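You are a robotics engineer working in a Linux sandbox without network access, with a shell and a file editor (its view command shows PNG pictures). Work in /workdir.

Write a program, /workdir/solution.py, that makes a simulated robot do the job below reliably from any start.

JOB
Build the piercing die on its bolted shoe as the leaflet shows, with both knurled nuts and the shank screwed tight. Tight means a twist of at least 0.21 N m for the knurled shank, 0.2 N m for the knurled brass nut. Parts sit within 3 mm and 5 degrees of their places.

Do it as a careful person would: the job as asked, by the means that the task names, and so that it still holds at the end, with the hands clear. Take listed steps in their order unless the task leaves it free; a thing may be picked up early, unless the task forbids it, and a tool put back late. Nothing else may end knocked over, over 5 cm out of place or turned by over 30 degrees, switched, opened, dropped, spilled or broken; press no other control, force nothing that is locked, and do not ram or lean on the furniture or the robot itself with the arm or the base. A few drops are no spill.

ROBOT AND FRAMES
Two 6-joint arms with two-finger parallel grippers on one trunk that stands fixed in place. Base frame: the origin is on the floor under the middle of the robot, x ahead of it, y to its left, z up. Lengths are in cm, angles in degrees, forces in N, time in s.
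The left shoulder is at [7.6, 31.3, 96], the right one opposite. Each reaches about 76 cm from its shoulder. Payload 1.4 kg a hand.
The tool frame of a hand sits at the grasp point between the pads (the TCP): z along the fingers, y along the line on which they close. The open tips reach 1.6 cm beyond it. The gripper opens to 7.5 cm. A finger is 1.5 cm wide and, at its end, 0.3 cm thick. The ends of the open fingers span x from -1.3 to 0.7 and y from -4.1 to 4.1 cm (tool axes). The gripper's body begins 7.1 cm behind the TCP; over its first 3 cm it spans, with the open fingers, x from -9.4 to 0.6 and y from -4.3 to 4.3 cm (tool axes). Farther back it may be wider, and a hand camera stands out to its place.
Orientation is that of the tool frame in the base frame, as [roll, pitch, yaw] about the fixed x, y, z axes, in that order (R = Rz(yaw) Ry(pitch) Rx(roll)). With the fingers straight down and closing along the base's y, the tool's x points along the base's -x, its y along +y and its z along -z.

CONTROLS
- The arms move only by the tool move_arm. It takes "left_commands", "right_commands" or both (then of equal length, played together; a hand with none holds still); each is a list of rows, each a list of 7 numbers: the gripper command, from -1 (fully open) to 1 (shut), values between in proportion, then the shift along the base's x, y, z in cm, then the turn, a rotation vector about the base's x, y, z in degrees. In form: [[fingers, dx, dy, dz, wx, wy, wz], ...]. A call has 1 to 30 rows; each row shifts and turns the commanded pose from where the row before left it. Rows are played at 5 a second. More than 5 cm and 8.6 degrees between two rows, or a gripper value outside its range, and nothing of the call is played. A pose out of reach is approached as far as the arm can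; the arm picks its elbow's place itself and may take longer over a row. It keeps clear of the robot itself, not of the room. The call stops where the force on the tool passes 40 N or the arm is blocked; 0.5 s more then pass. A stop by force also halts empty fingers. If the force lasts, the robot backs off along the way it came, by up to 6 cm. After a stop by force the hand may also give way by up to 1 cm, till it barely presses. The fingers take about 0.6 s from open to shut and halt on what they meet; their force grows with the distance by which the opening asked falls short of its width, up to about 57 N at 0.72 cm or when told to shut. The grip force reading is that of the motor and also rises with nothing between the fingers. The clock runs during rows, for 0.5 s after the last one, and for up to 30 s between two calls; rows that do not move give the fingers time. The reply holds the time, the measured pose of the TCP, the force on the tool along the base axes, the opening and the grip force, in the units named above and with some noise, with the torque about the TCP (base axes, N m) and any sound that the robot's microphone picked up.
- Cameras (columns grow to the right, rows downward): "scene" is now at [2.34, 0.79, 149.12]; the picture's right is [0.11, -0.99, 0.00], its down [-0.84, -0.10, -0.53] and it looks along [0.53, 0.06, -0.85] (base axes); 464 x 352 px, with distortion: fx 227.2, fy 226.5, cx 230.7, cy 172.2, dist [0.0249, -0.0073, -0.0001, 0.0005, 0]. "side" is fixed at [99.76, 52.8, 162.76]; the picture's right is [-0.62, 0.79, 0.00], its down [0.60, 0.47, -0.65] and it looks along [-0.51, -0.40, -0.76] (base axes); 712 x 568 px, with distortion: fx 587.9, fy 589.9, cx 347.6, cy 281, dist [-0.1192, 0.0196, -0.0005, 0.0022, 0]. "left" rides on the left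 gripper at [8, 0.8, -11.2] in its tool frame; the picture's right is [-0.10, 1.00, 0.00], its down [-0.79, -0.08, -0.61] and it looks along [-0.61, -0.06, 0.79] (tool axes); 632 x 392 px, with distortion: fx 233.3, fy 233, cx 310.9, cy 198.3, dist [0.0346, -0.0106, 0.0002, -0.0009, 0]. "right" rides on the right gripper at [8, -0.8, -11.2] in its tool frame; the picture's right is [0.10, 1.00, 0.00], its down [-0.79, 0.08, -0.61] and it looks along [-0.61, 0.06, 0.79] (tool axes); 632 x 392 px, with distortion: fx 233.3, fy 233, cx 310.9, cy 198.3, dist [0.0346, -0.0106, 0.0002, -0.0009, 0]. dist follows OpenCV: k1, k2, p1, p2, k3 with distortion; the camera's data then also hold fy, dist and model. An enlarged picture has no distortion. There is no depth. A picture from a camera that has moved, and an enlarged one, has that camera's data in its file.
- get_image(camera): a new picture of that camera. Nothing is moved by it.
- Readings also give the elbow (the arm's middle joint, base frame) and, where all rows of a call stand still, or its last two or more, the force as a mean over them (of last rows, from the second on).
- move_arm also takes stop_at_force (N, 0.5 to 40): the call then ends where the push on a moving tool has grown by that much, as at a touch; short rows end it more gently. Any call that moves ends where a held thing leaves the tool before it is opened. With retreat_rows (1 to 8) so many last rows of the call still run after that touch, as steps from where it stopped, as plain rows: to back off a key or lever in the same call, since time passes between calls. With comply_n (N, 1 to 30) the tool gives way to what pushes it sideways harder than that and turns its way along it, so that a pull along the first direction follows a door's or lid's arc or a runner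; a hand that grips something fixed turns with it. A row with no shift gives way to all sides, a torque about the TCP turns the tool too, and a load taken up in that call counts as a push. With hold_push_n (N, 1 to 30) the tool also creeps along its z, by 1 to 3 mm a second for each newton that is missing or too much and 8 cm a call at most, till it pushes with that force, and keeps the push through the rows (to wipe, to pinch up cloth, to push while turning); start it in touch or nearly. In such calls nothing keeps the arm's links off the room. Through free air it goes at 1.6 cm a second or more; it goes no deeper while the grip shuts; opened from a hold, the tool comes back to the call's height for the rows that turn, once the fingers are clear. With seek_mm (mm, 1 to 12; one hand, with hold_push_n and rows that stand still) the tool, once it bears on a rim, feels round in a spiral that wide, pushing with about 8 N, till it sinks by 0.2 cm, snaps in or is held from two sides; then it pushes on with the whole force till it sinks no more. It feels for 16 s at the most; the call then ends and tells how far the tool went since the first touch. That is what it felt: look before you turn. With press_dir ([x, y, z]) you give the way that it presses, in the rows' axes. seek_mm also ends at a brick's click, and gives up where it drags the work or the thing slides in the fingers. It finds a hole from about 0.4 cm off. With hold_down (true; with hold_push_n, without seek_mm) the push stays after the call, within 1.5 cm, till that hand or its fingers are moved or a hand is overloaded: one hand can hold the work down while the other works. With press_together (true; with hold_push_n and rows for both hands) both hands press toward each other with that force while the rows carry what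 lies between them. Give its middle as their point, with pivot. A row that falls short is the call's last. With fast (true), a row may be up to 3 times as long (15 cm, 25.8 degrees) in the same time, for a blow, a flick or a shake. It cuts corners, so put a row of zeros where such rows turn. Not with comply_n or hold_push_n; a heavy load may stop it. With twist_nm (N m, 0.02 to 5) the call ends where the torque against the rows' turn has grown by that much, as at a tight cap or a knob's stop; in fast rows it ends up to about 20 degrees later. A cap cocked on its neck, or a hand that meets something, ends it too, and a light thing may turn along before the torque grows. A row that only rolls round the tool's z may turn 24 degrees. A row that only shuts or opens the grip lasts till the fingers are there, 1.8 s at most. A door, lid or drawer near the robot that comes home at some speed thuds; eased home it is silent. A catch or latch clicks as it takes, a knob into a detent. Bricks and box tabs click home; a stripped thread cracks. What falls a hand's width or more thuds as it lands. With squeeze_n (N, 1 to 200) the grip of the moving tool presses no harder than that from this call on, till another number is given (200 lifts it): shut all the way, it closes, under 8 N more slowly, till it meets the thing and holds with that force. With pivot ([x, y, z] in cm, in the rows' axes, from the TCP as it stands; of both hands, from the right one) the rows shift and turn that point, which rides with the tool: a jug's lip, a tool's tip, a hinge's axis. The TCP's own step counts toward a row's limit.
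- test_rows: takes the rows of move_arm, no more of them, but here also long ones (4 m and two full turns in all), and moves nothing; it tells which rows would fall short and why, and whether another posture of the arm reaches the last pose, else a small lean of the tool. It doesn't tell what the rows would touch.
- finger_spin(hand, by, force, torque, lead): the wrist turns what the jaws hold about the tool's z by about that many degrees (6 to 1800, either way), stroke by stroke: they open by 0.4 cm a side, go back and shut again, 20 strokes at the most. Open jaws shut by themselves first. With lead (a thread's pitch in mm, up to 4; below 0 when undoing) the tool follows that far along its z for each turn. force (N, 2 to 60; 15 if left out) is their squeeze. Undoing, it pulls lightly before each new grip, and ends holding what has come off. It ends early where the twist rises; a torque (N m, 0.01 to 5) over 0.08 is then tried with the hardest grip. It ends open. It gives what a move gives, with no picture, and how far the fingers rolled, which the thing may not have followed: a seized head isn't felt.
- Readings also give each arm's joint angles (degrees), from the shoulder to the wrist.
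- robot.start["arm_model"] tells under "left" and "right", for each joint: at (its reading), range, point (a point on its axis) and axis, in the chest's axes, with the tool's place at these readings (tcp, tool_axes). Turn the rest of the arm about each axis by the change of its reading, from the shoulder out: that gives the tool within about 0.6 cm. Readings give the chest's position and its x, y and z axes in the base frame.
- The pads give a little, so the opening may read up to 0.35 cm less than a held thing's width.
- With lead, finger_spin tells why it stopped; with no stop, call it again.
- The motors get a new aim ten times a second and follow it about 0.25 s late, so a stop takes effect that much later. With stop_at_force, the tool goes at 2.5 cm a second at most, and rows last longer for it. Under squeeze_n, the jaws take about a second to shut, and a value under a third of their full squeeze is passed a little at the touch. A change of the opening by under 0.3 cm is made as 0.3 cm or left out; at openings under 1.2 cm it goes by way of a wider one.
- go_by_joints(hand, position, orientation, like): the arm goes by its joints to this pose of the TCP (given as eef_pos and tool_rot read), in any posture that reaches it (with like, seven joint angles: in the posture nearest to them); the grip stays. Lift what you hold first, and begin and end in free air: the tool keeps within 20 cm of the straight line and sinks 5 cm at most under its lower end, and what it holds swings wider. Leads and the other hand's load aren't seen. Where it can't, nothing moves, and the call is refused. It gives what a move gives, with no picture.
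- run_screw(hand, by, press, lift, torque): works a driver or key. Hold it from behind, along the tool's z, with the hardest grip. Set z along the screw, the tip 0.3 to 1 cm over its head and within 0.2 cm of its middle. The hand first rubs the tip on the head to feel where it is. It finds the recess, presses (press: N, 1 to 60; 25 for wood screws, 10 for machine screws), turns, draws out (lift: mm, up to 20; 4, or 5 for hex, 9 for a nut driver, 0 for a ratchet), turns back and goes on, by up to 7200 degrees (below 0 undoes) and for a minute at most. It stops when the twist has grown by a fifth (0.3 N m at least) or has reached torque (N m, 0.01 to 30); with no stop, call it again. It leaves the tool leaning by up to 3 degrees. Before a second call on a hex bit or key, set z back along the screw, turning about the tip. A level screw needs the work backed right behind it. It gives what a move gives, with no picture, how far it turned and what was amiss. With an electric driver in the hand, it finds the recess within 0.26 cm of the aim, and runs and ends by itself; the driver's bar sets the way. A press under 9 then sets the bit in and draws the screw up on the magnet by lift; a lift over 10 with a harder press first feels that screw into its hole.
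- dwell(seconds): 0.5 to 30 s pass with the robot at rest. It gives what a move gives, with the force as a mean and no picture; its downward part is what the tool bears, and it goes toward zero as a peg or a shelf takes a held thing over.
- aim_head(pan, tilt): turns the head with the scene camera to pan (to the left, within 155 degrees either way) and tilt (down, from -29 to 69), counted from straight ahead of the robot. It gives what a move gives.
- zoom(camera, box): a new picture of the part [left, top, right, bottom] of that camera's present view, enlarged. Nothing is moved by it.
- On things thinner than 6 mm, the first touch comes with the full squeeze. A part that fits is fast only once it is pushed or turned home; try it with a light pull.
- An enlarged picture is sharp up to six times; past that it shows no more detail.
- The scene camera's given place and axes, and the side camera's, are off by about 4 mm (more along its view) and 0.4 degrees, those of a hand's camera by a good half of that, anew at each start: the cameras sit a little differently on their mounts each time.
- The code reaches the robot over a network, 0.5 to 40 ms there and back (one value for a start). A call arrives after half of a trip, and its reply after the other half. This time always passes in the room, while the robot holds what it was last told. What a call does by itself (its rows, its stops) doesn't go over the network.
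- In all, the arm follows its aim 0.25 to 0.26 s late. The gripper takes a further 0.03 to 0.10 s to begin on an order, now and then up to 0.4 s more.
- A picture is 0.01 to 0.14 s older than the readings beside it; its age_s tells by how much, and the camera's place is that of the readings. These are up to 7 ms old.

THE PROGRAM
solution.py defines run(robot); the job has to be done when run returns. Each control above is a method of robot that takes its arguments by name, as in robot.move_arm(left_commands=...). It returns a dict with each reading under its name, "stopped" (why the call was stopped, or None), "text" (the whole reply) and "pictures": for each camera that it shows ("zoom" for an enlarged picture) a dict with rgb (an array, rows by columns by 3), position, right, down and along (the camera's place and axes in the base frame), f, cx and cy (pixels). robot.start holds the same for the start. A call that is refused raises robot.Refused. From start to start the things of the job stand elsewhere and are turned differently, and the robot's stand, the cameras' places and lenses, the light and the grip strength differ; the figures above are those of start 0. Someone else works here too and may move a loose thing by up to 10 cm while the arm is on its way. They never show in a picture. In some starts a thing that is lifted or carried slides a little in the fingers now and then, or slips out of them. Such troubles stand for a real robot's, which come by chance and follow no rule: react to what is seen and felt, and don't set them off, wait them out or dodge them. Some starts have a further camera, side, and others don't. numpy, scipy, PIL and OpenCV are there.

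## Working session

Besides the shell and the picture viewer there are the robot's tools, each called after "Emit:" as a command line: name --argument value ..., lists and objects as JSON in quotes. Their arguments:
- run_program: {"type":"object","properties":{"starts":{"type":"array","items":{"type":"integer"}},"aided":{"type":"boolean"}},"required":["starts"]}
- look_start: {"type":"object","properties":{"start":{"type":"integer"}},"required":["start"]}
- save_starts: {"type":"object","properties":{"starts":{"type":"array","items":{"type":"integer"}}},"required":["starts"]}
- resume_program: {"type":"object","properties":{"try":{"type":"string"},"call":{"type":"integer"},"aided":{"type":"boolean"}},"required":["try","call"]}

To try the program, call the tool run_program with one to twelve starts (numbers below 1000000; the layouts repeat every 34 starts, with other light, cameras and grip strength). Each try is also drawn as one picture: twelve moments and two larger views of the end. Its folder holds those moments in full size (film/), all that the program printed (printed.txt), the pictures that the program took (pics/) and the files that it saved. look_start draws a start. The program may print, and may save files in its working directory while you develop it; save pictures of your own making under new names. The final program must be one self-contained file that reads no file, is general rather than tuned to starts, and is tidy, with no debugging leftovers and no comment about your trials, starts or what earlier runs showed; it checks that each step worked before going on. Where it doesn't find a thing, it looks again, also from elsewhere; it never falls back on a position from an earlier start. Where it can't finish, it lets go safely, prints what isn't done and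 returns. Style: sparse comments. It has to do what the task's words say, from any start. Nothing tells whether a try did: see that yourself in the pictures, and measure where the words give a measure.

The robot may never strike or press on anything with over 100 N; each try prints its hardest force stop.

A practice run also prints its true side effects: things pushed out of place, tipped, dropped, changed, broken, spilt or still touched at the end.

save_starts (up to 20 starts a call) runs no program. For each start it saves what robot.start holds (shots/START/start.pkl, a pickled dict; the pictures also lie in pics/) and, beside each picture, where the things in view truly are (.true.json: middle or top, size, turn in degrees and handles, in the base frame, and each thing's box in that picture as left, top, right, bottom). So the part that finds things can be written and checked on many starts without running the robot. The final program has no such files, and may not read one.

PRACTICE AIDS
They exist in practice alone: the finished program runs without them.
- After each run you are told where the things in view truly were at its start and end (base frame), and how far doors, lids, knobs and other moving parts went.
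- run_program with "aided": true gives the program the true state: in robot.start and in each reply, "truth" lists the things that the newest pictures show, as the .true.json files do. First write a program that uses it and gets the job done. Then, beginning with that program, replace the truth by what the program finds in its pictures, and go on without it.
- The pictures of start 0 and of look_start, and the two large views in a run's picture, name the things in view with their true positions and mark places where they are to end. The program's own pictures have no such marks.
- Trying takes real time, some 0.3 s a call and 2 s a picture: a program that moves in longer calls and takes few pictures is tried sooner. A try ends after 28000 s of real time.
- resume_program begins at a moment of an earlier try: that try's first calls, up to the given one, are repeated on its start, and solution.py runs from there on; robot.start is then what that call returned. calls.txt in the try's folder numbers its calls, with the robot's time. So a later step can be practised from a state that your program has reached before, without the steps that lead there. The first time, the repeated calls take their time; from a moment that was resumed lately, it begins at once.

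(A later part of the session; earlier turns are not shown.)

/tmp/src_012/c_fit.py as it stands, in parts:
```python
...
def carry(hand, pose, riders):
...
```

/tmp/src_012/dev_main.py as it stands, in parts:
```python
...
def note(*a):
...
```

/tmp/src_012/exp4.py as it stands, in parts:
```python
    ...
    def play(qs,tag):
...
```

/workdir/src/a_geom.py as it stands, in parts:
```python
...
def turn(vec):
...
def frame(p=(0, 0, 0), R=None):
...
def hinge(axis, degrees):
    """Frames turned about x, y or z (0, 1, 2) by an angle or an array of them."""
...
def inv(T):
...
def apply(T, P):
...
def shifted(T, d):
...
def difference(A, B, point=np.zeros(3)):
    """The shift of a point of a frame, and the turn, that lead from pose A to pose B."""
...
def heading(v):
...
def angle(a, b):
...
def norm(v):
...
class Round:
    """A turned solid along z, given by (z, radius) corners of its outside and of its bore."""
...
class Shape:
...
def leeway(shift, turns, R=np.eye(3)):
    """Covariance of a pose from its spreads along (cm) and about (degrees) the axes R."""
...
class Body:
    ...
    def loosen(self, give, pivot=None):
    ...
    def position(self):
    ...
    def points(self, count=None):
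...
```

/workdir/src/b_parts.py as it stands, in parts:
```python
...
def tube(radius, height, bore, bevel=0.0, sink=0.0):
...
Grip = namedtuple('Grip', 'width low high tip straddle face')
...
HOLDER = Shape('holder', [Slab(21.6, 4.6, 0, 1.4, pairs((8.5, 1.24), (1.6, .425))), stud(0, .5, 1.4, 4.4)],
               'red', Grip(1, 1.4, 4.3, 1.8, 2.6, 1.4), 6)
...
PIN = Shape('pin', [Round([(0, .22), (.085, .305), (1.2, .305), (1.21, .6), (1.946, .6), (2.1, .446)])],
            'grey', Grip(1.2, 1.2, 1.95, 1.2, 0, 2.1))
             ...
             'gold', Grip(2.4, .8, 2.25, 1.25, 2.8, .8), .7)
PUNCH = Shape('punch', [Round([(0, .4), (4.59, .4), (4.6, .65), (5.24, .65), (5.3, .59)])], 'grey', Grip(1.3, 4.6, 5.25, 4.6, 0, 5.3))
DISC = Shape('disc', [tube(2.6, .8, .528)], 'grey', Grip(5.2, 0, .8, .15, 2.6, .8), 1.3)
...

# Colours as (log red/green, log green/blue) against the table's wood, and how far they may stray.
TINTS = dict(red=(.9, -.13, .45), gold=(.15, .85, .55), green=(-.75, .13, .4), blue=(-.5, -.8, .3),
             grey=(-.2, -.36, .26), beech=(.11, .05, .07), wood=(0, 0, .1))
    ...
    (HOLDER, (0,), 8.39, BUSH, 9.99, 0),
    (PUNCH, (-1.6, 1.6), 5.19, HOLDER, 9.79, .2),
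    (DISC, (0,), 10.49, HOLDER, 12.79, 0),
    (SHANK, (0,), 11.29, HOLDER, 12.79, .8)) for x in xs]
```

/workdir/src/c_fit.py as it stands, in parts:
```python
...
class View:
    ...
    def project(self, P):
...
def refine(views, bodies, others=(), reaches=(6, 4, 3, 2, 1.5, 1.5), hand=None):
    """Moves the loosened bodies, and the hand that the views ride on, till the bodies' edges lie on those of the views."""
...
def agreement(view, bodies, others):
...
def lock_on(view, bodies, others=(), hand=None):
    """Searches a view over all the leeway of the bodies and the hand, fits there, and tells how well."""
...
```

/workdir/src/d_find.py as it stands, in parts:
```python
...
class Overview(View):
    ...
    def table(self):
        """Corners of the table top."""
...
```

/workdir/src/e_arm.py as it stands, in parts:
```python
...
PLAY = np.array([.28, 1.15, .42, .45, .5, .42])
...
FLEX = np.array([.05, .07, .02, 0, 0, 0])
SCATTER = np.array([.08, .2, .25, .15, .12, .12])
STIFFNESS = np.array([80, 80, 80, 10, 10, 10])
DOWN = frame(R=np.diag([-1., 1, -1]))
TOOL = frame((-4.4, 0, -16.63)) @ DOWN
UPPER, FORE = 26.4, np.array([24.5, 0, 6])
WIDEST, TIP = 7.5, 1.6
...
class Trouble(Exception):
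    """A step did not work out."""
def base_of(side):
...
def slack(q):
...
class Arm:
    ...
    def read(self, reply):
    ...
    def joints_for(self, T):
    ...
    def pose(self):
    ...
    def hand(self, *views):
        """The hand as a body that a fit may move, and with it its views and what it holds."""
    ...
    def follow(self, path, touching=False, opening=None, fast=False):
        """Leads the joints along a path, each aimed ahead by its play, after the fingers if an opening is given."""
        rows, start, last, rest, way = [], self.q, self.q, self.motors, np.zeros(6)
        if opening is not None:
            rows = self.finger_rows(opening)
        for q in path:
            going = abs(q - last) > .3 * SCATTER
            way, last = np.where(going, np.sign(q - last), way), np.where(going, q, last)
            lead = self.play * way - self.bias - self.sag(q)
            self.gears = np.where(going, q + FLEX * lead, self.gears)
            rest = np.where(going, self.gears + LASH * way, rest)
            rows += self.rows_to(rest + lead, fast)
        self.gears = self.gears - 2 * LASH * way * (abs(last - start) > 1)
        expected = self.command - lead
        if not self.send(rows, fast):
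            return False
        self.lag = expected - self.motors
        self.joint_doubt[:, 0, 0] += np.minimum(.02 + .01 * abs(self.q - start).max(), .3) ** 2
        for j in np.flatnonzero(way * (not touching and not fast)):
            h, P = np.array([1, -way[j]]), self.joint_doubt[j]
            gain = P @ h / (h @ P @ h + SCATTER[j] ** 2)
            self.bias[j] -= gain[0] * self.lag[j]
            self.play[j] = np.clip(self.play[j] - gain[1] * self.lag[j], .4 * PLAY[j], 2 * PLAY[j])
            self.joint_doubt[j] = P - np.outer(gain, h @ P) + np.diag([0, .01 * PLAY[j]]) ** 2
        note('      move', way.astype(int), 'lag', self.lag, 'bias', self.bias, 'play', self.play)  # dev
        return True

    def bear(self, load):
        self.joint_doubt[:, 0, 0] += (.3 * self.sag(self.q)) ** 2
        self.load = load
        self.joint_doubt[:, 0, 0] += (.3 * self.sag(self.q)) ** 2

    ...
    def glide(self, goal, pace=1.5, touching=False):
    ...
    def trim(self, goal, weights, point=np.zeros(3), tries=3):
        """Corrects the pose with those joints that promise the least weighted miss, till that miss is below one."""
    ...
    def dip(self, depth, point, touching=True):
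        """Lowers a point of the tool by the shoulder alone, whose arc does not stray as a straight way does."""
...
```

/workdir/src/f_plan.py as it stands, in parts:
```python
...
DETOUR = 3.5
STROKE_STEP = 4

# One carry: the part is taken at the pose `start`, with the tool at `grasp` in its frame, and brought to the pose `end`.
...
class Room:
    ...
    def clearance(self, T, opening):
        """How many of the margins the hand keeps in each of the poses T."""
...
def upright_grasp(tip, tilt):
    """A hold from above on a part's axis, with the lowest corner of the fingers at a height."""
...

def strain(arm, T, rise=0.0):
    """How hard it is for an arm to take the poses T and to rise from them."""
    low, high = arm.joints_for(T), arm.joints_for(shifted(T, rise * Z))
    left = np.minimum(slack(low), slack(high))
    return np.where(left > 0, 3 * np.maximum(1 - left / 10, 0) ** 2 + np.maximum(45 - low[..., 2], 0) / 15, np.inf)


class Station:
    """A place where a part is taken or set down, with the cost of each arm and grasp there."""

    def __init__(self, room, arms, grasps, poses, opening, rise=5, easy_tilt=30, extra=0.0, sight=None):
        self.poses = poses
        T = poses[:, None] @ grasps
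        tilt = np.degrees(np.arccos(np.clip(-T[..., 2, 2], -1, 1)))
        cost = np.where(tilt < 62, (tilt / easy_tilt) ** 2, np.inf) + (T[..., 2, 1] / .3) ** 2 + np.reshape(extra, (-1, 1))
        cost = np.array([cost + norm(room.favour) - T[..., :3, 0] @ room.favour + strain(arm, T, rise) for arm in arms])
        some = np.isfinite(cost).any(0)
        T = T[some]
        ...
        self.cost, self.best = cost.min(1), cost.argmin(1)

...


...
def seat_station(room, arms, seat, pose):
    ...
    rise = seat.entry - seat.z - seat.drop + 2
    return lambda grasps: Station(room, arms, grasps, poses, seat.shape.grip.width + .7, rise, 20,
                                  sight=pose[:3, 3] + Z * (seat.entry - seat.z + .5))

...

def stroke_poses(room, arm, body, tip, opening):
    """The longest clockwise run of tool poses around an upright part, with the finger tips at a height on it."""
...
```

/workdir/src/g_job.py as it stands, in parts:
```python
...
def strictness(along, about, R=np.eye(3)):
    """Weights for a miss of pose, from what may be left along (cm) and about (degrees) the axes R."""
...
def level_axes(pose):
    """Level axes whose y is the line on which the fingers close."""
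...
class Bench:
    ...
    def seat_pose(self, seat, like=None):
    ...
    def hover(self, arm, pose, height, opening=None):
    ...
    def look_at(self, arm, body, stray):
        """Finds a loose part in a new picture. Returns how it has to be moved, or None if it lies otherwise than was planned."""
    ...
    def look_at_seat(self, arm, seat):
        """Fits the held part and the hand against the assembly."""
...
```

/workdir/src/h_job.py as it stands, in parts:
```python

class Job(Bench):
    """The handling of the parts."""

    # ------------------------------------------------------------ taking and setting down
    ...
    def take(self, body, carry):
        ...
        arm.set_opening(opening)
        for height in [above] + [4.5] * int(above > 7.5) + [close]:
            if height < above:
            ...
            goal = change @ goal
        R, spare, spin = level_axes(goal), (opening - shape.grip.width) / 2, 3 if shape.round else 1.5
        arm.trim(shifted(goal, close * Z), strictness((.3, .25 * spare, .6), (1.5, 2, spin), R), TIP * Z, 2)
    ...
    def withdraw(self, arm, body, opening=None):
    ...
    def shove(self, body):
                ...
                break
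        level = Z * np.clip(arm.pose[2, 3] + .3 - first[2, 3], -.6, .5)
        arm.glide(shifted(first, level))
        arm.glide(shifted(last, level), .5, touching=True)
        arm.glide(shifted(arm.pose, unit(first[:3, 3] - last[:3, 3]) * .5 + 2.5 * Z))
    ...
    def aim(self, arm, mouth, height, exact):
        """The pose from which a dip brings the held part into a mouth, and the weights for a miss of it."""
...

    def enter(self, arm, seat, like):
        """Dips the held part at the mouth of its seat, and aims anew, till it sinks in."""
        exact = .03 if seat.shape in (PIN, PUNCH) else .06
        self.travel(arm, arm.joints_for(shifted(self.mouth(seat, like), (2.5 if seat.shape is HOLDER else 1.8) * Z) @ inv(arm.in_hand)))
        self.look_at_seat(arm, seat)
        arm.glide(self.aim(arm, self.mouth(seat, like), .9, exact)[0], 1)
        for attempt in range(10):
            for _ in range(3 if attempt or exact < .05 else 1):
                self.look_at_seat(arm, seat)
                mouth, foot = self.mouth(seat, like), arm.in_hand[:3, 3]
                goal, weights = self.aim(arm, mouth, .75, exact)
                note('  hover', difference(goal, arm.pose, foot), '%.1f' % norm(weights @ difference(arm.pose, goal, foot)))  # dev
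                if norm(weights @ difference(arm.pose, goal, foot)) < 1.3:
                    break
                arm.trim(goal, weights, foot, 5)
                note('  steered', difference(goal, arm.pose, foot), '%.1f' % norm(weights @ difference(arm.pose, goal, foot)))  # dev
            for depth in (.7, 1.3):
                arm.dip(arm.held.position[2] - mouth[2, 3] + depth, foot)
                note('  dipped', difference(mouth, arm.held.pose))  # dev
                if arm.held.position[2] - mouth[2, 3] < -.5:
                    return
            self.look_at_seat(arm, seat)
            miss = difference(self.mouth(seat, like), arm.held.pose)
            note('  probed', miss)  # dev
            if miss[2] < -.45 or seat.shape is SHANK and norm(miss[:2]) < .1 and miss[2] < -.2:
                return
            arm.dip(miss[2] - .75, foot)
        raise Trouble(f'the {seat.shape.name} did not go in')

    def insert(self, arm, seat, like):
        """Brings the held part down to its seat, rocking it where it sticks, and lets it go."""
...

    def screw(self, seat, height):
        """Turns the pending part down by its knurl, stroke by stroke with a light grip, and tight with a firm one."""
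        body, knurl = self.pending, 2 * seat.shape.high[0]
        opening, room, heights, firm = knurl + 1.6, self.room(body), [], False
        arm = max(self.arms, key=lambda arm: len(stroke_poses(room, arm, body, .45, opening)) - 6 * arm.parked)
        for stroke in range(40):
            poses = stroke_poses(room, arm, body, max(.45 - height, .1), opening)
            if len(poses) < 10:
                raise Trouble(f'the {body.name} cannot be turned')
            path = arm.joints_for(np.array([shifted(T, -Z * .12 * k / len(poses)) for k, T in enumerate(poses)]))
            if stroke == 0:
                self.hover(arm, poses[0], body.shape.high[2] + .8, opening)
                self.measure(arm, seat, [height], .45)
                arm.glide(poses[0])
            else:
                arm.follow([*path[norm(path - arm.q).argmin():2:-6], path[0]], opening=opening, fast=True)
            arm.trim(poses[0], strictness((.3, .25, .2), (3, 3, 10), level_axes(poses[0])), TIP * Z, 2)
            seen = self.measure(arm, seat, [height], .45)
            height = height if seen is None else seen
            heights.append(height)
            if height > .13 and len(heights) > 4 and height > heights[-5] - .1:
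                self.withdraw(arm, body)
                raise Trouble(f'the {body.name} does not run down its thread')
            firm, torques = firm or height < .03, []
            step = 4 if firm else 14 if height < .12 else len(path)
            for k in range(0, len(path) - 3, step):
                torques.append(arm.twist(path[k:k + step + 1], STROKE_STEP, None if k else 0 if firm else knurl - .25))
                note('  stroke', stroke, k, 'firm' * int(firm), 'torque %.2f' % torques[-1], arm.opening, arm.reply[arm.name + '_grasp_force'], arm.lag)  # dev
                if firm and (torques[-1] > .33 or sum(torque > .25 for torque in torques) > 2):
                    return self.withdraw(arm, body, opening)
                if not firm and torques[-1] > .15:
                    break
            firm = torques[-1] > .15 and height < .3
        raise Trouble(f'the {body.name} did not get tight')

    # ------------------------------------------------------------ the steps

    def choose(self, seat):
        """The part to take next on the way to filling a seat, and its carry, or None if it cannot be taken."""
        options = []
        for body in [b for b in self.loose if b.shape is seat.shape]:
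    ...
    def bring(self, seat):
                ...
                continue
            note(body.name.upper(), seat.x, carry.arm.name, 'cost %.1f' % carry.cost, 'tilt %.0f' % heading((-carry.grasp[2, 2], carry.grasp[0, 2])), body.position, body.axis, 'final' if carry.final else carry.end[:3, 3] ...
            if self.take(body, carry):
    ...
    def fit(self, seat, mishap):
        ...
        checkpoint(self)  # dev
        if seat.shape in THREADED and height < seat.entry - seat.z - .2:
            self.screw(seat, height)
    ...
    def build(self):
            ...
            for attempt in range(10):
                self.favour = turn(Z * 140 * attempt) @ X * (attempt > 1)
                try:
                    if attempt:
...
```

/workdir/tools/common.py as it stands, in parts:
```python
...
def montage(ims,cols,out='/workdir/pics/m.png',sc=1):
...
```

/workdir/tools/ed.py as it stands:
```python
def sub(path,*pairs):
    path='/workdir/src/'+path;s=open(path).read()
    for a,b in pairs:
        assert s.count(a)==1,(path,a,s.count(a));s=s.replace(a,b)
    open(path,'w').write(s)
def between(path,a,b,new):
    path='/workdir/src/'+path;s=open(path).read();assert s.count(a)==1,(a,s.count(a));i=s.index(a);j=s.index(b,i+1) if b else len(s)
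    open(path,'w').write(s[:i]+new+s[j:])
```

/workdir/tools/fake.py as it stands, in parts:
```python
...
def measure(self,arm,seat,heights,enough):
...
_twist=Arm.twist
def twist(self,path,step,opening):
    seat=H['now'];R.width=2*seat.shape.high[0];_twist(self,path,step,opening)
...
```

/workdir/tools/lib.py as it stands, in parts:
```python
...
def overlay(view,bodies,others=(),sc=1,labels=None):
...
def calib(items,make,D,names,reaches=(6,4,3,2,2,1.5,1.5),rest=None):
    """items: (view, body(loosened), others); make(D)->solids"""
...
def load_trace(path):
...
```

```bash
cd /workdir
cat > /tmp/h.py <<'E'
exec(open('/workdir/tools/lib.py').read())
from collections import defaultdict
np.set_printoptions(precision=3,suppress=True,linewidth=250)
IDX=defaultdict(list)
for f in sorted(glob.glob('/workdir/runs/013_start*/tr/*_check.pkl')+glob.glob('/workdir/runs/013_start*/tr/*_seat.pkl')):
    d=pickle.load(open(f,'rb'));IDX[d['bodies'][0][0],f.split('_')[-1][:-4]].append(f)
    if d['bodies'][0][0]=='shank' and 'disc' in [b[0] for b in d['bodies']]: IDX['withdisc'].append(f)
pickle.dump(dict(IDX),open('/tmp/IDX.pkl','wb'))
def built(name,files,most=30):
    out=[]
    for f in files[::max(1,len(files)//most)]:
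        v,B,O=load_trace(f);shoe=[b for b in B if b.name=='shoe'][0]
        for b in B:
            if b.name==name:
                x=apply(inv(shoe.pose),b.position);out.append((v,b,[o for o in O+B if o is not b and norm(o.middle-b.middle)<12],shoe,x))
    return out
it=built('disc',IDX['disc','check']+IDX['withdisc'])
print(np.mean([i[4] for i in it],0))
for v,b,O,shoe,x in it:
    h=[o for o in O if o.name=='holder'][0];b.pose=h.pose@frame((0,0,2.2));b.loosen(leeway((.03,.03,.01),.3))
calib([i[:3] for i in it],lambda D:[Round([(0,D['r']-D['c']),(D['c'],D['r']),(D['h']-D['c'],D['r']),(D['h'],D['r']-D['c'])],[(0,D['b']),(D['h']-D['k'],D['b']),(D['h'],D['b']+D['k'])])],dict(r=2.6,c=.05,h=.8,b=.53,k=.04),'r c h b k'.split(),(4,3,2,2,1.5,1.5))
ims=[]
for v,b,O,*_ in it[::max(1,len(it)//6)][:6]:
    uv=v.project(b.points(400));lo=np.maximum(uv.min(0)-15,0).astype(int);hi=(uv.max(0)+15).astype(int);sc=min(480/(hi-lo).max(),4)
    im=overlay(v,[b]+[o for o in O if o.name=='holder'],O,sc)[int(lo[1]*sc):int(hi[1]*sc),int(lo[0]*sc):int(hi[0]*sc)];ims.append(np.clip((im/255.)**.7*255,0,255).astype(np.uint8))
montage(ims,3,'/workdir/pics/m.png')
E
python3 /tmp/h.py
```

```text
[ 0.003 -0.004 10.499]
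31 r=2.598(0.001) c=0.027(0.001) h=0.803(0.007) b=0.550(0.008) k=0.020(0.009)
```

View /workdir/pics/m.png

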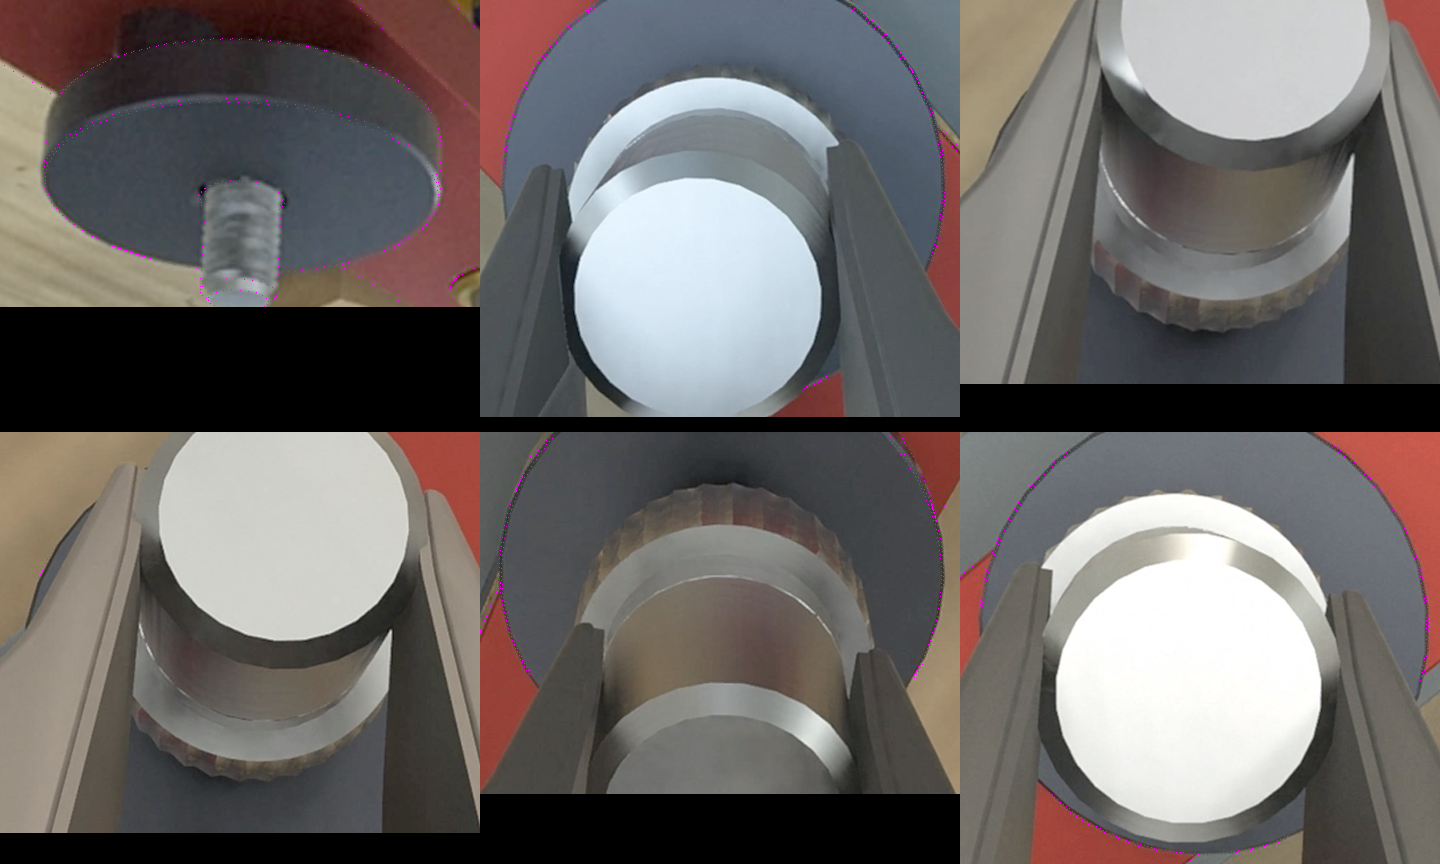

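```bash
cd /workdir; cat > /tmp/ed1.py <<'E'
exec(open('/workdir/tools/ed.py').read())
between('b_parts.py',"PUNCH = Shape","\n# Colours",'''PUNCH = Shape('punch', [Round([(0, .4), (4.49, .4), (4.5, .65), (5.24, .65), (5.3, .59)])], 'grey', Grip(1.3, 4.5, 5.25, 4.35, 0, 5.3))
DISC = Shape('disc', [tube(2.6, .8, .55)], 'grey', Grip(5.2, 0, .8, .15, 2.6, .8), 1.3)
SHANK = Shape('shank', [Round([(0, 1.57), (1.19, 1.57), (1.2, 1.25), (4.2, 1.25), (4.4, 1.05)], [(0, .55), (1.6, .55), (1.61, -2)],
                              rims=[(0, 1.57), (0, .55), (1.19, 1.57), (1.2, 1.25), (4.2, 1.25), (4.4, 1.05)])],
              'grey', Grip(2.5, 1.2, 4.2, 2, 0, 4.4), 1.6)
''')
sub('b_parts.py',("5.19, HOLDER, 9.79, .2","5.29, HOLDER, 9.79, .3"),("10.49, HOLDER","10.59, HOLDER"),("11.29, HOLDER, 12.79, .8","11.39, HOLDER, 12.79, 1.05"))
E
python3 /tmp/ed1.py; cat > /tmp/h.py <<'E'
exec(open('/workdir/tools/lib.py').read())
np.set_printoptions(precision=2,suppress=True,linewidth=250)
def refit(run,call):
    fs=sorted(glob.glob('/workdir/runs/%s/tr/%04d_seat*.pkl'%(run,call)))
    L=[load_trace(f) for f in fs];views=[l[0] for l in L];_,B,O=L[0];held=B[0];hand=O[0]
    hand.riders=[*views,held];hand.loosen(leeway(.12,.15),np.zeros(3))
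    for b in B[1:]:
        if b.name=='disc': b.pose=shifted(b.pose,.1*Z)
        if b.name=='punch': b.pose=shifted(b.pose,.1*Z)
        if b.give is not None: b.loosen(b.give,b.pivot)
    R=turn(Z*(heading(hand.pose[:3,1])-90))
    held.loosen(leeway((.3,.1,.3),(.7,2,0),R),2.5*Z)
    s=lock_on(views[0],[held],[hand,*B[1:]])
    refine(views,B,[hand],(4,3,2,1.5),hand)
    h=[b for b in B if b.name=='holder'][0];m=apply(h.pose,4.4*Z)
    return '%.2f'%agreement(views[0],[held],[hand]),R.T@(held.position-m),R.T@held.axis*57.3,'tilt %.0f'%angle(hand.axis,-Z)
for s,lo,hi in ((1,2150,2240),(0,700,800),(0,911,990),(9,1290,1400),(3,0,0)):
    print('--',s)
    for l in open('/workdir/runs/013_start%d/log.txt'%s):
        w=l.split()
        if w and w[0].isdigit() and lo<=int(w[0])<=hi:
            if 'probed' in l: print(l.strip(),*refit('013_start%d'%s,int(w[0])))
            elif 'lowered' in l or 'check ' in l or 'SHANK' in l: print(l.strip())
E
python3 /tmp/h.py
```

```text
-- 1
2155 2260   probed [ 0.2   0.01  0.34 -0.06  1.12 15.47] 0.81 [0.32 0.15 0.  ] [ 1.21  0.82 57.28] tilt 1
2179 2280   probed [ 0.12 -0.07  0.34 -0.48  0.11 12.6 ] 0.84 [0.32 0.05 0.01] [ 0.24  0.3  57.3 ] tilt 0
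2202 2299   probed [-0.14  0.13 -0.14 -0.57 -0.66 10.38] 0.85 [-0.01 -0.01 -0.47] [-0.33 -0.24 57.3 ] tilt 1
2227 2323   check shank 0.82 [-0.06  0.07  0.95 -0.56 -0.41  0.  ] hand [ 0.08  0.07 -0.08  0.28  0.4  -0.08]
2230 2333   check shank 0.69 [ 0.05 -0.04  1.07  0.09 -0.78 -0.  ] hand [-0.11  0.21  0.28 -0.06 -0.57  0.28]
2232 2337   check shank 0.73 [ 0.06 -0.07  1.12 -0.07 -0.61 -0.  ] hand [ 0.06  0.03 -0.02 -0.15 -0.22  0.21]
2237 2348   check shank 0.77 [ 0.04 -0.08  1.   -0.29  0.02 -0.  ] hand [ 0.09 -0.01  0.08 -0.03 -0.15  0.44]
-- 0
719 943   probed [ 0.06 -0.03  0.49 -1.95  0.39  0.32] 1.01 [-0.13 -0.07  0.01] [ 1.8  -0.25 57.27] tilt 47
738 957   probed [ 0.02  0.08  0.06 -0.42  0.69  0.71] 1.01 [-0.02 -0.03 -0.42] [ 0.28 -0.7  57.3 ] tilt 46
757 972   probed [ 0.03 -0.03  0.46 -2.2   1.23  1.68] 1.01 [-0.13 -0.04 -0.01] [ 2.12 -1.08 57.25] tilt 48
778 987   probed [ 0.02  0.03  0.05 -0.44  0.69  1.18] 1.01 [-0.07 -0.04 -0.41] [ 0.32 -0.71 57.29] tilt 47
795 999   probed [ 0.02  0.04  0.06 -0.55  0.53  0.88] 1.00 [-0.07 -0.03 -0.42] [ 0.37 -0.53 57.3 ] tilt 48
-- 0
911 1083 SHANK 0 left cost 0.1 tilt -5 [36.12  8.45 74.  ] [0. 0. 1.] final
931 1105   probed [-0.01 -0.16 -0.09  0.37  0.44  1.15] 0.85 [ 0.01 -0.02 -0.47] [ 0.16 -0.59 57.3 ] tilt 5
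943 1114   probed [-0.03 -0.19 -0.08  0.41  0.18 -0.31] 0.83 [-0.   -0.01 -0.47] [ 0.14 -0.3  57.3 ] tilt 5
961 1127   probed [-0.04 -0.15 -0.08  0.54  0.07 -2.13] 0.85 [ 0.01  0.01 -0.46] [-0.02 -0.28 57.3 ] tilt 5
979 1140   probed [ 0.12  0.07  0.46 -0.73 -0.44 -2.02] 0.85 [ 0.26 -0.13  0.08] [ 1.2   0.46 57.29] tilt 6
-- 9
1310 1419   probed [ 0.56  0.1   0.63 -1.2  -1.36 -0.86] 0.99 [-0.49 -0.4   0.15] [ 1.62 -0.06 57.28] tilt 47
1320 1427   probed [ 0.06  0.04  0.51 -1.   -0.84 -1.88] 1.00 [-0.13 -0.04  0.02] [ 1.14 -0.22 57.29] tilt 46
1331 1436   probed [ 0.44  0.14  0.62 -0.91 -2.18 -2.85] 1.00 [-0.37 -0.37  0.13] [ 2.15  0.65 57.26] tilt 47
1350 1451   probed [ 0.15  0.    0.55 -1.27 -1.5  -4.45] 1.00 [-0.21 -0.08  0.07] [ 1.81 -0.   57.27] tilt 47
1376 1470   probed [ 0.81  0.13  0.67 -0.11 -1.86 -6.51] 0.99 [-0.62 -0.62  0.2 ] [ 1.31  1.19 57.27] tilt 47
1400 1489   probed [ 0.49 -0.04  0.69 -1.74 -3.1  -6.55] 0.99 [-0.51 -0.28  0.2 ] [ 3.36  0.66 57.2 ] tilt 49
-- 3
```

```bash
cd /workdir; cat > /tmp/ed2.py <<'E'
exec(open('/workdir/tools/ed.py').read())
sub('b_parts.py',("12.79, 1.05","12.79, .95"))
sub('e_arm.py',
("SCATTER = np.array([.08, .2, .25, .15, .12, .12])\n","SCATTER = np.array([.08, .2, .25, .15, .12, .12])\n# The robot's own solution for a pose is vague along this way of the joints, the more the straighter the elbow.\nVAGUE = np.array([0, .06, .11, .07, 0, 0])\n"),
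("""        rows, start, last, rest, way = [], self.q, self.q, self.motors, np.zeros(6)
""","""        rows, start, last, way = [], self.q, self.q, np.zeros(6)
        rest = before = self.motors
"""))
between('e_arm.py',"        self.lag = expected - self.motors","    def bear(",'''        crept = np.sign(self.motors - before) * (way == 0) * (abs(self.motors - before) > 1.2 * SCATTER)
        self.lag = expected - self.play * crept - self.motors
        self.joint_doubt[:, 0, 0] += np.minimum(.02 + .01 * abs(self.q - start).max(), .3) ** 2
        if not touching and not fast:
            self.learn_play(way + crept)
        note('      move', way.astype(int), 'lag', self.lag, 'bias', self.bias, 'play', self.play, 'e %.0f' % self.q[2], crept.astype(int) if crept.any() else '')  # dev
        return True

    def learn_play(self, way):
        scatter = np.hypot(SCATTER, VAGUE / np.sin(np.radians(max(self.q[2], 20) - 14) / 2))
        for j in np.flatnonzero(way):
            h, P = np.array([1, -way[j]]), self.joint_doubt[j]
            gain = P @ h / (h @ P @ h + scatter[j] ** 2)
            self.bias[j] = np.clip(self.bias[j] - gain[0] * self.lag[j], -2, 2)
            self.play[j] = np.clip(self.play[j] - gain[1] * self.lag[j], .4 * PLAY[j], 2 * PLAY[j])
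            self.joint_doubt[j] = P - np.outer(gain, h @ P) + np.diag([0, .01 * PLAY[j]]) ** 2

''')
between('e_arm.py',"    def twist(",None,'''    def twist(self, path, opening, fast):
        """Follows a clockwise path, and tells the torque (N m) that the lag of the roll joint shows at its end."""
        if not self.follow([*path[2:-2:5 if fast else 2], path[-1]], True, opening, fast):
            raise Trouble('the fingers came off the knurl')
        return -np.radians(self.lag[5]) * STIFFNESS[5]
''')
between('f_plan.py',"def strain(","class Station",'''def strain(arm, T, rise=0.0, bend=52):
    """How hard it is for an arm to take the poses T and to rise from them. It is unsteady with less than a certain bend."""
    low, high = arm.joints_for(T), arm.joints_for(shifted(T, rise * Z))
    left = np.minimum(slack(low), slack(high))
    return np.where(left > 0, 3 * np.maximum(1 - left / 10, 0) ** 2 + (np.maximum(bend - low[..., 2], 0) / 9) ** 2, np.inf)


''')
sub('f_plan.py',("rise=5, easy_tilt=30, extra=0.0, sight=None):","rise=5, easy_tilt=30, bend=52, extra=0.0, sight=None):"),
("strain(arm, T, rise) for arm","strain(arm, T, rise, bend) for arm"),
("seat.shape.grip.width + .7, rise, 20,\n","seat.shape.grip.width + .7, rise, 24, 64,\n"))
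between('f_plan.py',"def stroke_poses(",None,'''def stroke_poses(room, arm, place, opening):
    """The best clockwise run of tool poses around an upright part, with its merit."""
    options = []
    for tilt in range(15, 46, 5):
        yaws = heading(place - base_of(arm.side)) + np.arange(120, -121, -STROKE_STEP)
        poses = frame(place) @ hinge(2, yaws) @ upright_grasp(KNURL_TIP, tilt)
        joints = arm.joints_for(poses)
        fine = (slack(joints) > 1) & (room.clearance(poses, opening) > 0)
        for bend in (55, 45, 35):
            run = max(np.split(np.arange(len(fine)), np.flatnonzero(~fine | (joints[:, 2] < bend))), key=len)[1:]
            options.append((len(run) - tilt / 4 + .8 * bend - 99 * (len(run) < 12), poses[run]))
    return max(options, key=lambda option: option[0])
''')
sub('f_plan.py',("STROKE_STEP = 4\n","STROKE_STEP, KNURL_TIP = 4, .45\n"))
between('h_job.py',"        for height in [above] + [4.5]","        R, spare, spin",'''        for height in [above] + [4.5] * int(above > 7.5) + [close] * 3:
            if height < above:
                arm.glide(shifted(goal, height * Z), 2.5)
            way = goal - arm.pose
            change = self.look_at(arm, body, .6 if height == above else .1)
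            if change is None:
                return False
            goal = change @ goal
            if height == close and norm((goal - arm.pose - way)[:3, 3]) < .35:
                break
''')
sub('h_job.py',("""        level = Z * np.clip(arm.pose[2, 3] + .3 - first[2, 3], -.6, .5)
        arm.glide(shifted(first, level))
""","""        level = Z * np.clip(arm.pose[2, 3] - .2 - first[2, 3], -1, .2)
"""))
between('h_job.py',"    def enter(","    def insert(",'''    def enter(self, arm, seat, like):
        """Dips the held part at the mouth of its seat till it sinks in, aiming anew and then also nearer and farther."""
        exact, travel = .03 if seat.shape in (PIN, PUNCH) else .06, seat.entry - seat.z - seat.drop
        self.travel(arm, arm.joints_for(shifted(self.mouth(seat, like), (2.5 if seat.shape is HOLDER else 1.8) * Z) @ inv(arm.in_hand)))
        self.look_at_seat(arm, seat)
        arm.glide(self.aim(arm, self.mouth(seat, like), .9, exact)[0], 1)
        for attempt, beyond in enumerate((0, 0, .07, -.07, 0, .15, -.15, 0)):
            for _ in range(3 if attempt or exact < .05 or seat.shape is SHANK else 1):
                self.look_at_seat(arm, seat)
                mouth, foot = shifted(self.mouth(seat, like), beyond * level_axes(arm.pose)[:, 0]), arm.in_hand[:3, 3]
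                goal, weights = self.aim(arm, mouth, .75, exact)
                note('  hover', difference(goal, arm.pose, foot), '%.1f' % norm(weights @ difference(arm.pose, goal, foot)))  # dev
                if norm(weights @ difference(arm.pose, goal, foot)) < 1.3:
                    break
                arm.trim(goal, weights, foot, 5)
                note('  steered', difference(goal, arm.pose, foot), '%.1f' % norm(weights @ difference(arm.pose, goal, foot)))  # dev
            for depth in (.7, 1.3) if travel > .6 else (.8,):
                arm.dip(arm.held.position[2] - mouth[2, 3] + depth, foot)
                note('  dipped', difference(mouth, arm.held.pose))  # dev
                if travel > .6 and arm.held.position[2] - mouth[2, 3] < -.5:
                    return
            self.look_at_seat(arm, seat)
            miss = difference(self.mouth(seat, like), arm.held.pose)
            note('  probed', miss)  # dev
            if miss[2] < -min(.45, travel - .18) and norm(miss[:2]) < .25:
                return
            arm.dip(miss[2] - .75, foot)
        raise Trouble(f'the {seat.shape.name} did not go in')

''')
between('h_job.py',"    def screw(","    # ------------------------------------------------------------ the steps",'''    def screw(self, seat, height):
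        """Turns the pending part down by its knurl with a light grip, and then with the hardest till the fingers slip."""
        body, knurl, place = self.pending, 2 * seat.shape.high[0], self.seat_pose(seat)[:3, 3]
        opening, room = knurl + 1.6, self.room(body)
        (_, run), arm = max(((stroke_poses(room, arm, place, opening), arm) for arm in self.arms), key=lambda o: o[0][0] - 6 * o[1].parked)
        if len(run) < 12:
            raise Trouble(f'the {body.name} cannot be turned')
        note('  SCREW', arm.name, len(run), 'tilt %.0f' % angle(run[0][:3, 2], -Z), 'elbow %.0f' % arm.joints_for(run)[:, 2].min())  # dev

        def poses():
            lifts = max(height + .1 - KNURL_TIP, 0) - .002 * np.arange(len(run))
            return np.array([shifted(T, (body.position - place) * (1, 1, 0) + lift * Z) for T, lift in zip(run, lifts)])

        self.hover(arm, poses()[0], body.shape.high[2] + .8, opening)
        self.measure(arm, seat, [height], .45)
        arm.glide(poses()[0])
        turns, heights, torques, firm = len(run) * STROKE_STEP / 360, [], [], False
        while len(heights) * turns < 16:
            arm.trim(poses()[0], strictness((.3, .25, .2), (3, 3, 10), level_axes(run[0])), TIP * Z, 2)
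            seen = self.measure(arm, seat, [height], .45)
            height = height if seen is None else seen
            heights.append(height)
            earlier = heights[:-int(2.5 / turns + 1)]
            stalled = bool(earlier) and height > earlier[-1] - .1
            if stalled and len(torques) > 16:
                self.withdraw(arm, body)
                if np.median(torques[-12:]) > .24:
                    return
                raise Trouble(f'the {body.name} does not run down its thread')
            firm, path = firm or stalled or height < .14, arm.joints_for(poses())
            step = 10 if firm else len(path)
            for k in range(0, len(path) - 4, step):
                torque = arm.twist(path[k:k + step + 1], None if k else 0 if firm else knurl - .25, not firm)
                note('  stroke', len(heights), k, 'firm' * int(firm), 'torque %.2f' % torque, arm.opening, arm.reply[arm.name + '_grasp_force'], arm.lag)  # dev
                torques += [torque] * int(firm and arm.opening > knurl - .4)
                if len(torques) > 1 and min(torques[-2:]) > .34:
                    return self.withdraw(arm, body, opening)
            arm.follow([*path[norm(path - arm.q).argmin():2:-6], path[0]], opening=opening, fast=True)
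        self.withdraw(arm, body)
        raise Trouble(f'the {body.name} did not get tight')

''')
sub('h_job.py',("height < seat.entry - seat.z - .2:","height < seat.drop + .3:"),
("""                self.favour = turn(Z * 140 * attempt) @ X * (attempt > 1)
""","""                if max(arm.reply['t'] for arm in self.arms) > PATIENCE:
                    raise Trouble('the job has taken too long')
                self.favour = turn(Z * 140 * attempt) @ X * (attempt > 1)
"""),
("""carry.grasp[0, 2])), body.position""","""carry.grasp[0, 2])), 'elbow %.0f/%.0f' % tuple(carry.arm.joints_for(T @ carry.grasp)[2] for T in (carry.start, carry.end)), body.position"""),
("\n\nclass Job(Bench):","\n\nPATIENCE = 3000\n\n\nclass Job(Bench):"))
E
python3 /tmp/ed2.py; cat src/x_try.py; cat tools/fake.py
```

```text
_run = run


def run(robot):
    robot = Counted(robot)
    job = resumed(robot)
    if not job:
        return _run(robot)
    try:
        job.build()
        job.free_hands()
    except Exception:
        traceback.print_exc(file=sys.stdout)
# dry run of solution.py with a friction-only arm and perfect vision: python3 tools/fake.py START
import sys,os,pickle,numpy as np
S=int(sys.argv[1]);d='/tmp/fake_start%d'%S;os.system('rm -rf %s;mkdir -p %s'%(d,d));os.chdir(d)
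out=sys.stdout
G={'__name__':'sol'};exec(compile(open('/workdir/solution.py').read(),'/workdir/solution.py','exec'),G);globals().update({k:v for k,v in G.items() if k[0]!='_'})
rng=np.random.default_rng(S)
class Fake:
    Refused=ValueError
    def __init__(s):
        s.start=pickle.load(open('/workdir/shots/%d/start.pkl'%S,'rb'));s.t=0;s.pics=0
        s.cmd={n:frame(s.start[n+'_eef_pos'],Rotation.from_euler('xyz',s.start[n+'_tool_rot'],degrees=True).as_matrix()) for n in('left','right')}
        s.q={n:inverse(1 if n=='left' else -1,s.cmd[n]) for n in s.cmd};s.w={n:7.5 for n in s.cmd};s.width=0
    def move_arm(s,**kw):
        r=dict(stopped=None,text='')
        for n in s.cmd:
            side=1 if n=='left' else -1;rows=kw.get(n+'_commands',[]);assert len(rows)<=30
            arm=JOB[0].arms[n=='right']
            for row in rows:
                k=3 if kw.get('fast') else 1
                assert norm(row[1:4])<=5*k and norm(row[4:])<=8.6*k and -1<=row[0]<=1 and all(type(x) in(float,int) for x in row),row
                s.cmd[n]=frame(s.cmd[n][:3,3]+row[1:4],turn(row[4:])@s.cmd[n][:3,:3]);a=inverse(side,s.cmd[n])+arm.sag(s.q[n])
                p=PLAY+rng.normal(size=6)*SCATTER*.7;s.q[n]=np.clip(s.q[n],a-abs(p),a+abs(p));s.t+=.2
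                s.w[n]=max((1-row[0])*3.75,s.width-.05)
            T=forward(side,s.q[n]);r.update({n+'_eef_pos':T[:3,3],n+'_tool_rot':Rotation.from_matrix(T[:3,:3]).as_euler('xyz',degrees=True),n+'_gripper_width':s.w[n],n+'_ft_force':[0,0,0],n+'_moment':[0,0,0],n+'_grasp_force':50*(s.w[n]<s.width)})
        s.t+=.5;r['t']=s.t;return r
    def zoom(s,camera,box):
        s.pics+=1;assert len(box)==4 and box[2]>box[0] and box[3]>box[1]
        return dict(pictures=dict(zoom=s.start['pictures'][camera]))
R=Fake();JOB=[]
def lock(view,bodies,others=(),hand=None):
    for b in [*bodies,hand]:
        if b is not None and b.give is not None: b.spread=b.give*.05
    return .9
FOUND=[Body(G['SH'][n],T) for n,T in pickle.load(open('/workdir/shots/%d/found.pkl'%S,'rb'))]
class Ov:
    y=next(b for b in FOUND if b.name=='shoe').position[1];corners=np.array([[23,y-64,74],[85,y-64,74],[85,y+64,74],[23,y+64,74.]])
    def leaflet(s): return next((b for b in FOUND if b.name=='leaflet'),None)
    def confirms(s,*a): return True
def find(ov,known,wanted,upset=False,ghosts=()):
    got=[];wanted=list(wanted)
    for b in FOUND:
        if b.shape in wanted and b not in known: got.append(b);wanted.remove(b.shape)
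    return got
G.update(lock_on=lock,refine=lambda views,bodies,others=(),reaches=0,hand=None:lock(views,bodies,others,hand),agreement=lambda *a:.9,trace=lambda *a:0,checkpoint=lambda j:0,
         take_overview=lambda *a:Ov(),find_parts=find)
_init=Job.__init__
def init(self,robot): JOB[:]=[self];_init(self,robot)
Job.__init__=init
_take=Job.take
def take(self,body,*a): R.width=body.shape.grip.width;return _take(self,body,*a)
Job.take=take
_shove=Job.shove
def shove(self,body):
    R.width=0;plan=plan_shove(self.room(body),self.room(),self.corners,self.arms,body)
    if plan:
        a,b=(apply(T,TIP*Z) for T in plan[1:]);way=unit((b-a)*(1,1,0));P=body.points();P=P[abs((P-a)@np.cross(Z,way))<.6];p=P[(P@way).argmin()]
        new=pushed(body,p,way*((b-p)@way+.7))[-1]
    _s=self.survey
    def sv(): body.pose=new;_s()
    self.survey=sv
    try: _shove(self,body)
    finally: del self.survey
Job.shove=shove
H={}
_measure=Job.measure
def measure(self,arm,seat,heights,enough):
    H['now']=seat;h=H.setdefault(seat,.8 if seat.shape in THREADED else .5 if rng.random()<.25 else 0)
    return _measure(self,arm,seat,[h],enough)
Job.measure=measure
_press=Job.press
def press(self,seat): R.width=0;_press(self,seat);H[seat]=0
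Job.press=press
_twist=Arm.twist
def twist(self,path,step,opening):
    seat=H['now'];R.width=2*seat.shape.high[0];_twist(self,path,step,opening)
    H[seat]-=(len(path)-1)*step/360*.125
    t=max(-H[seat],0)/.125*360/16*.2
    if self.fingers<.9 and t>.2: t=.2;H[seat]=-.125*16/360
    return t
Arm.twist=twist
G['run'](R)
print(S,'t %.0f pics %d calls %d'%(R.t,R.pics,DEV['calls']),file=out)
```

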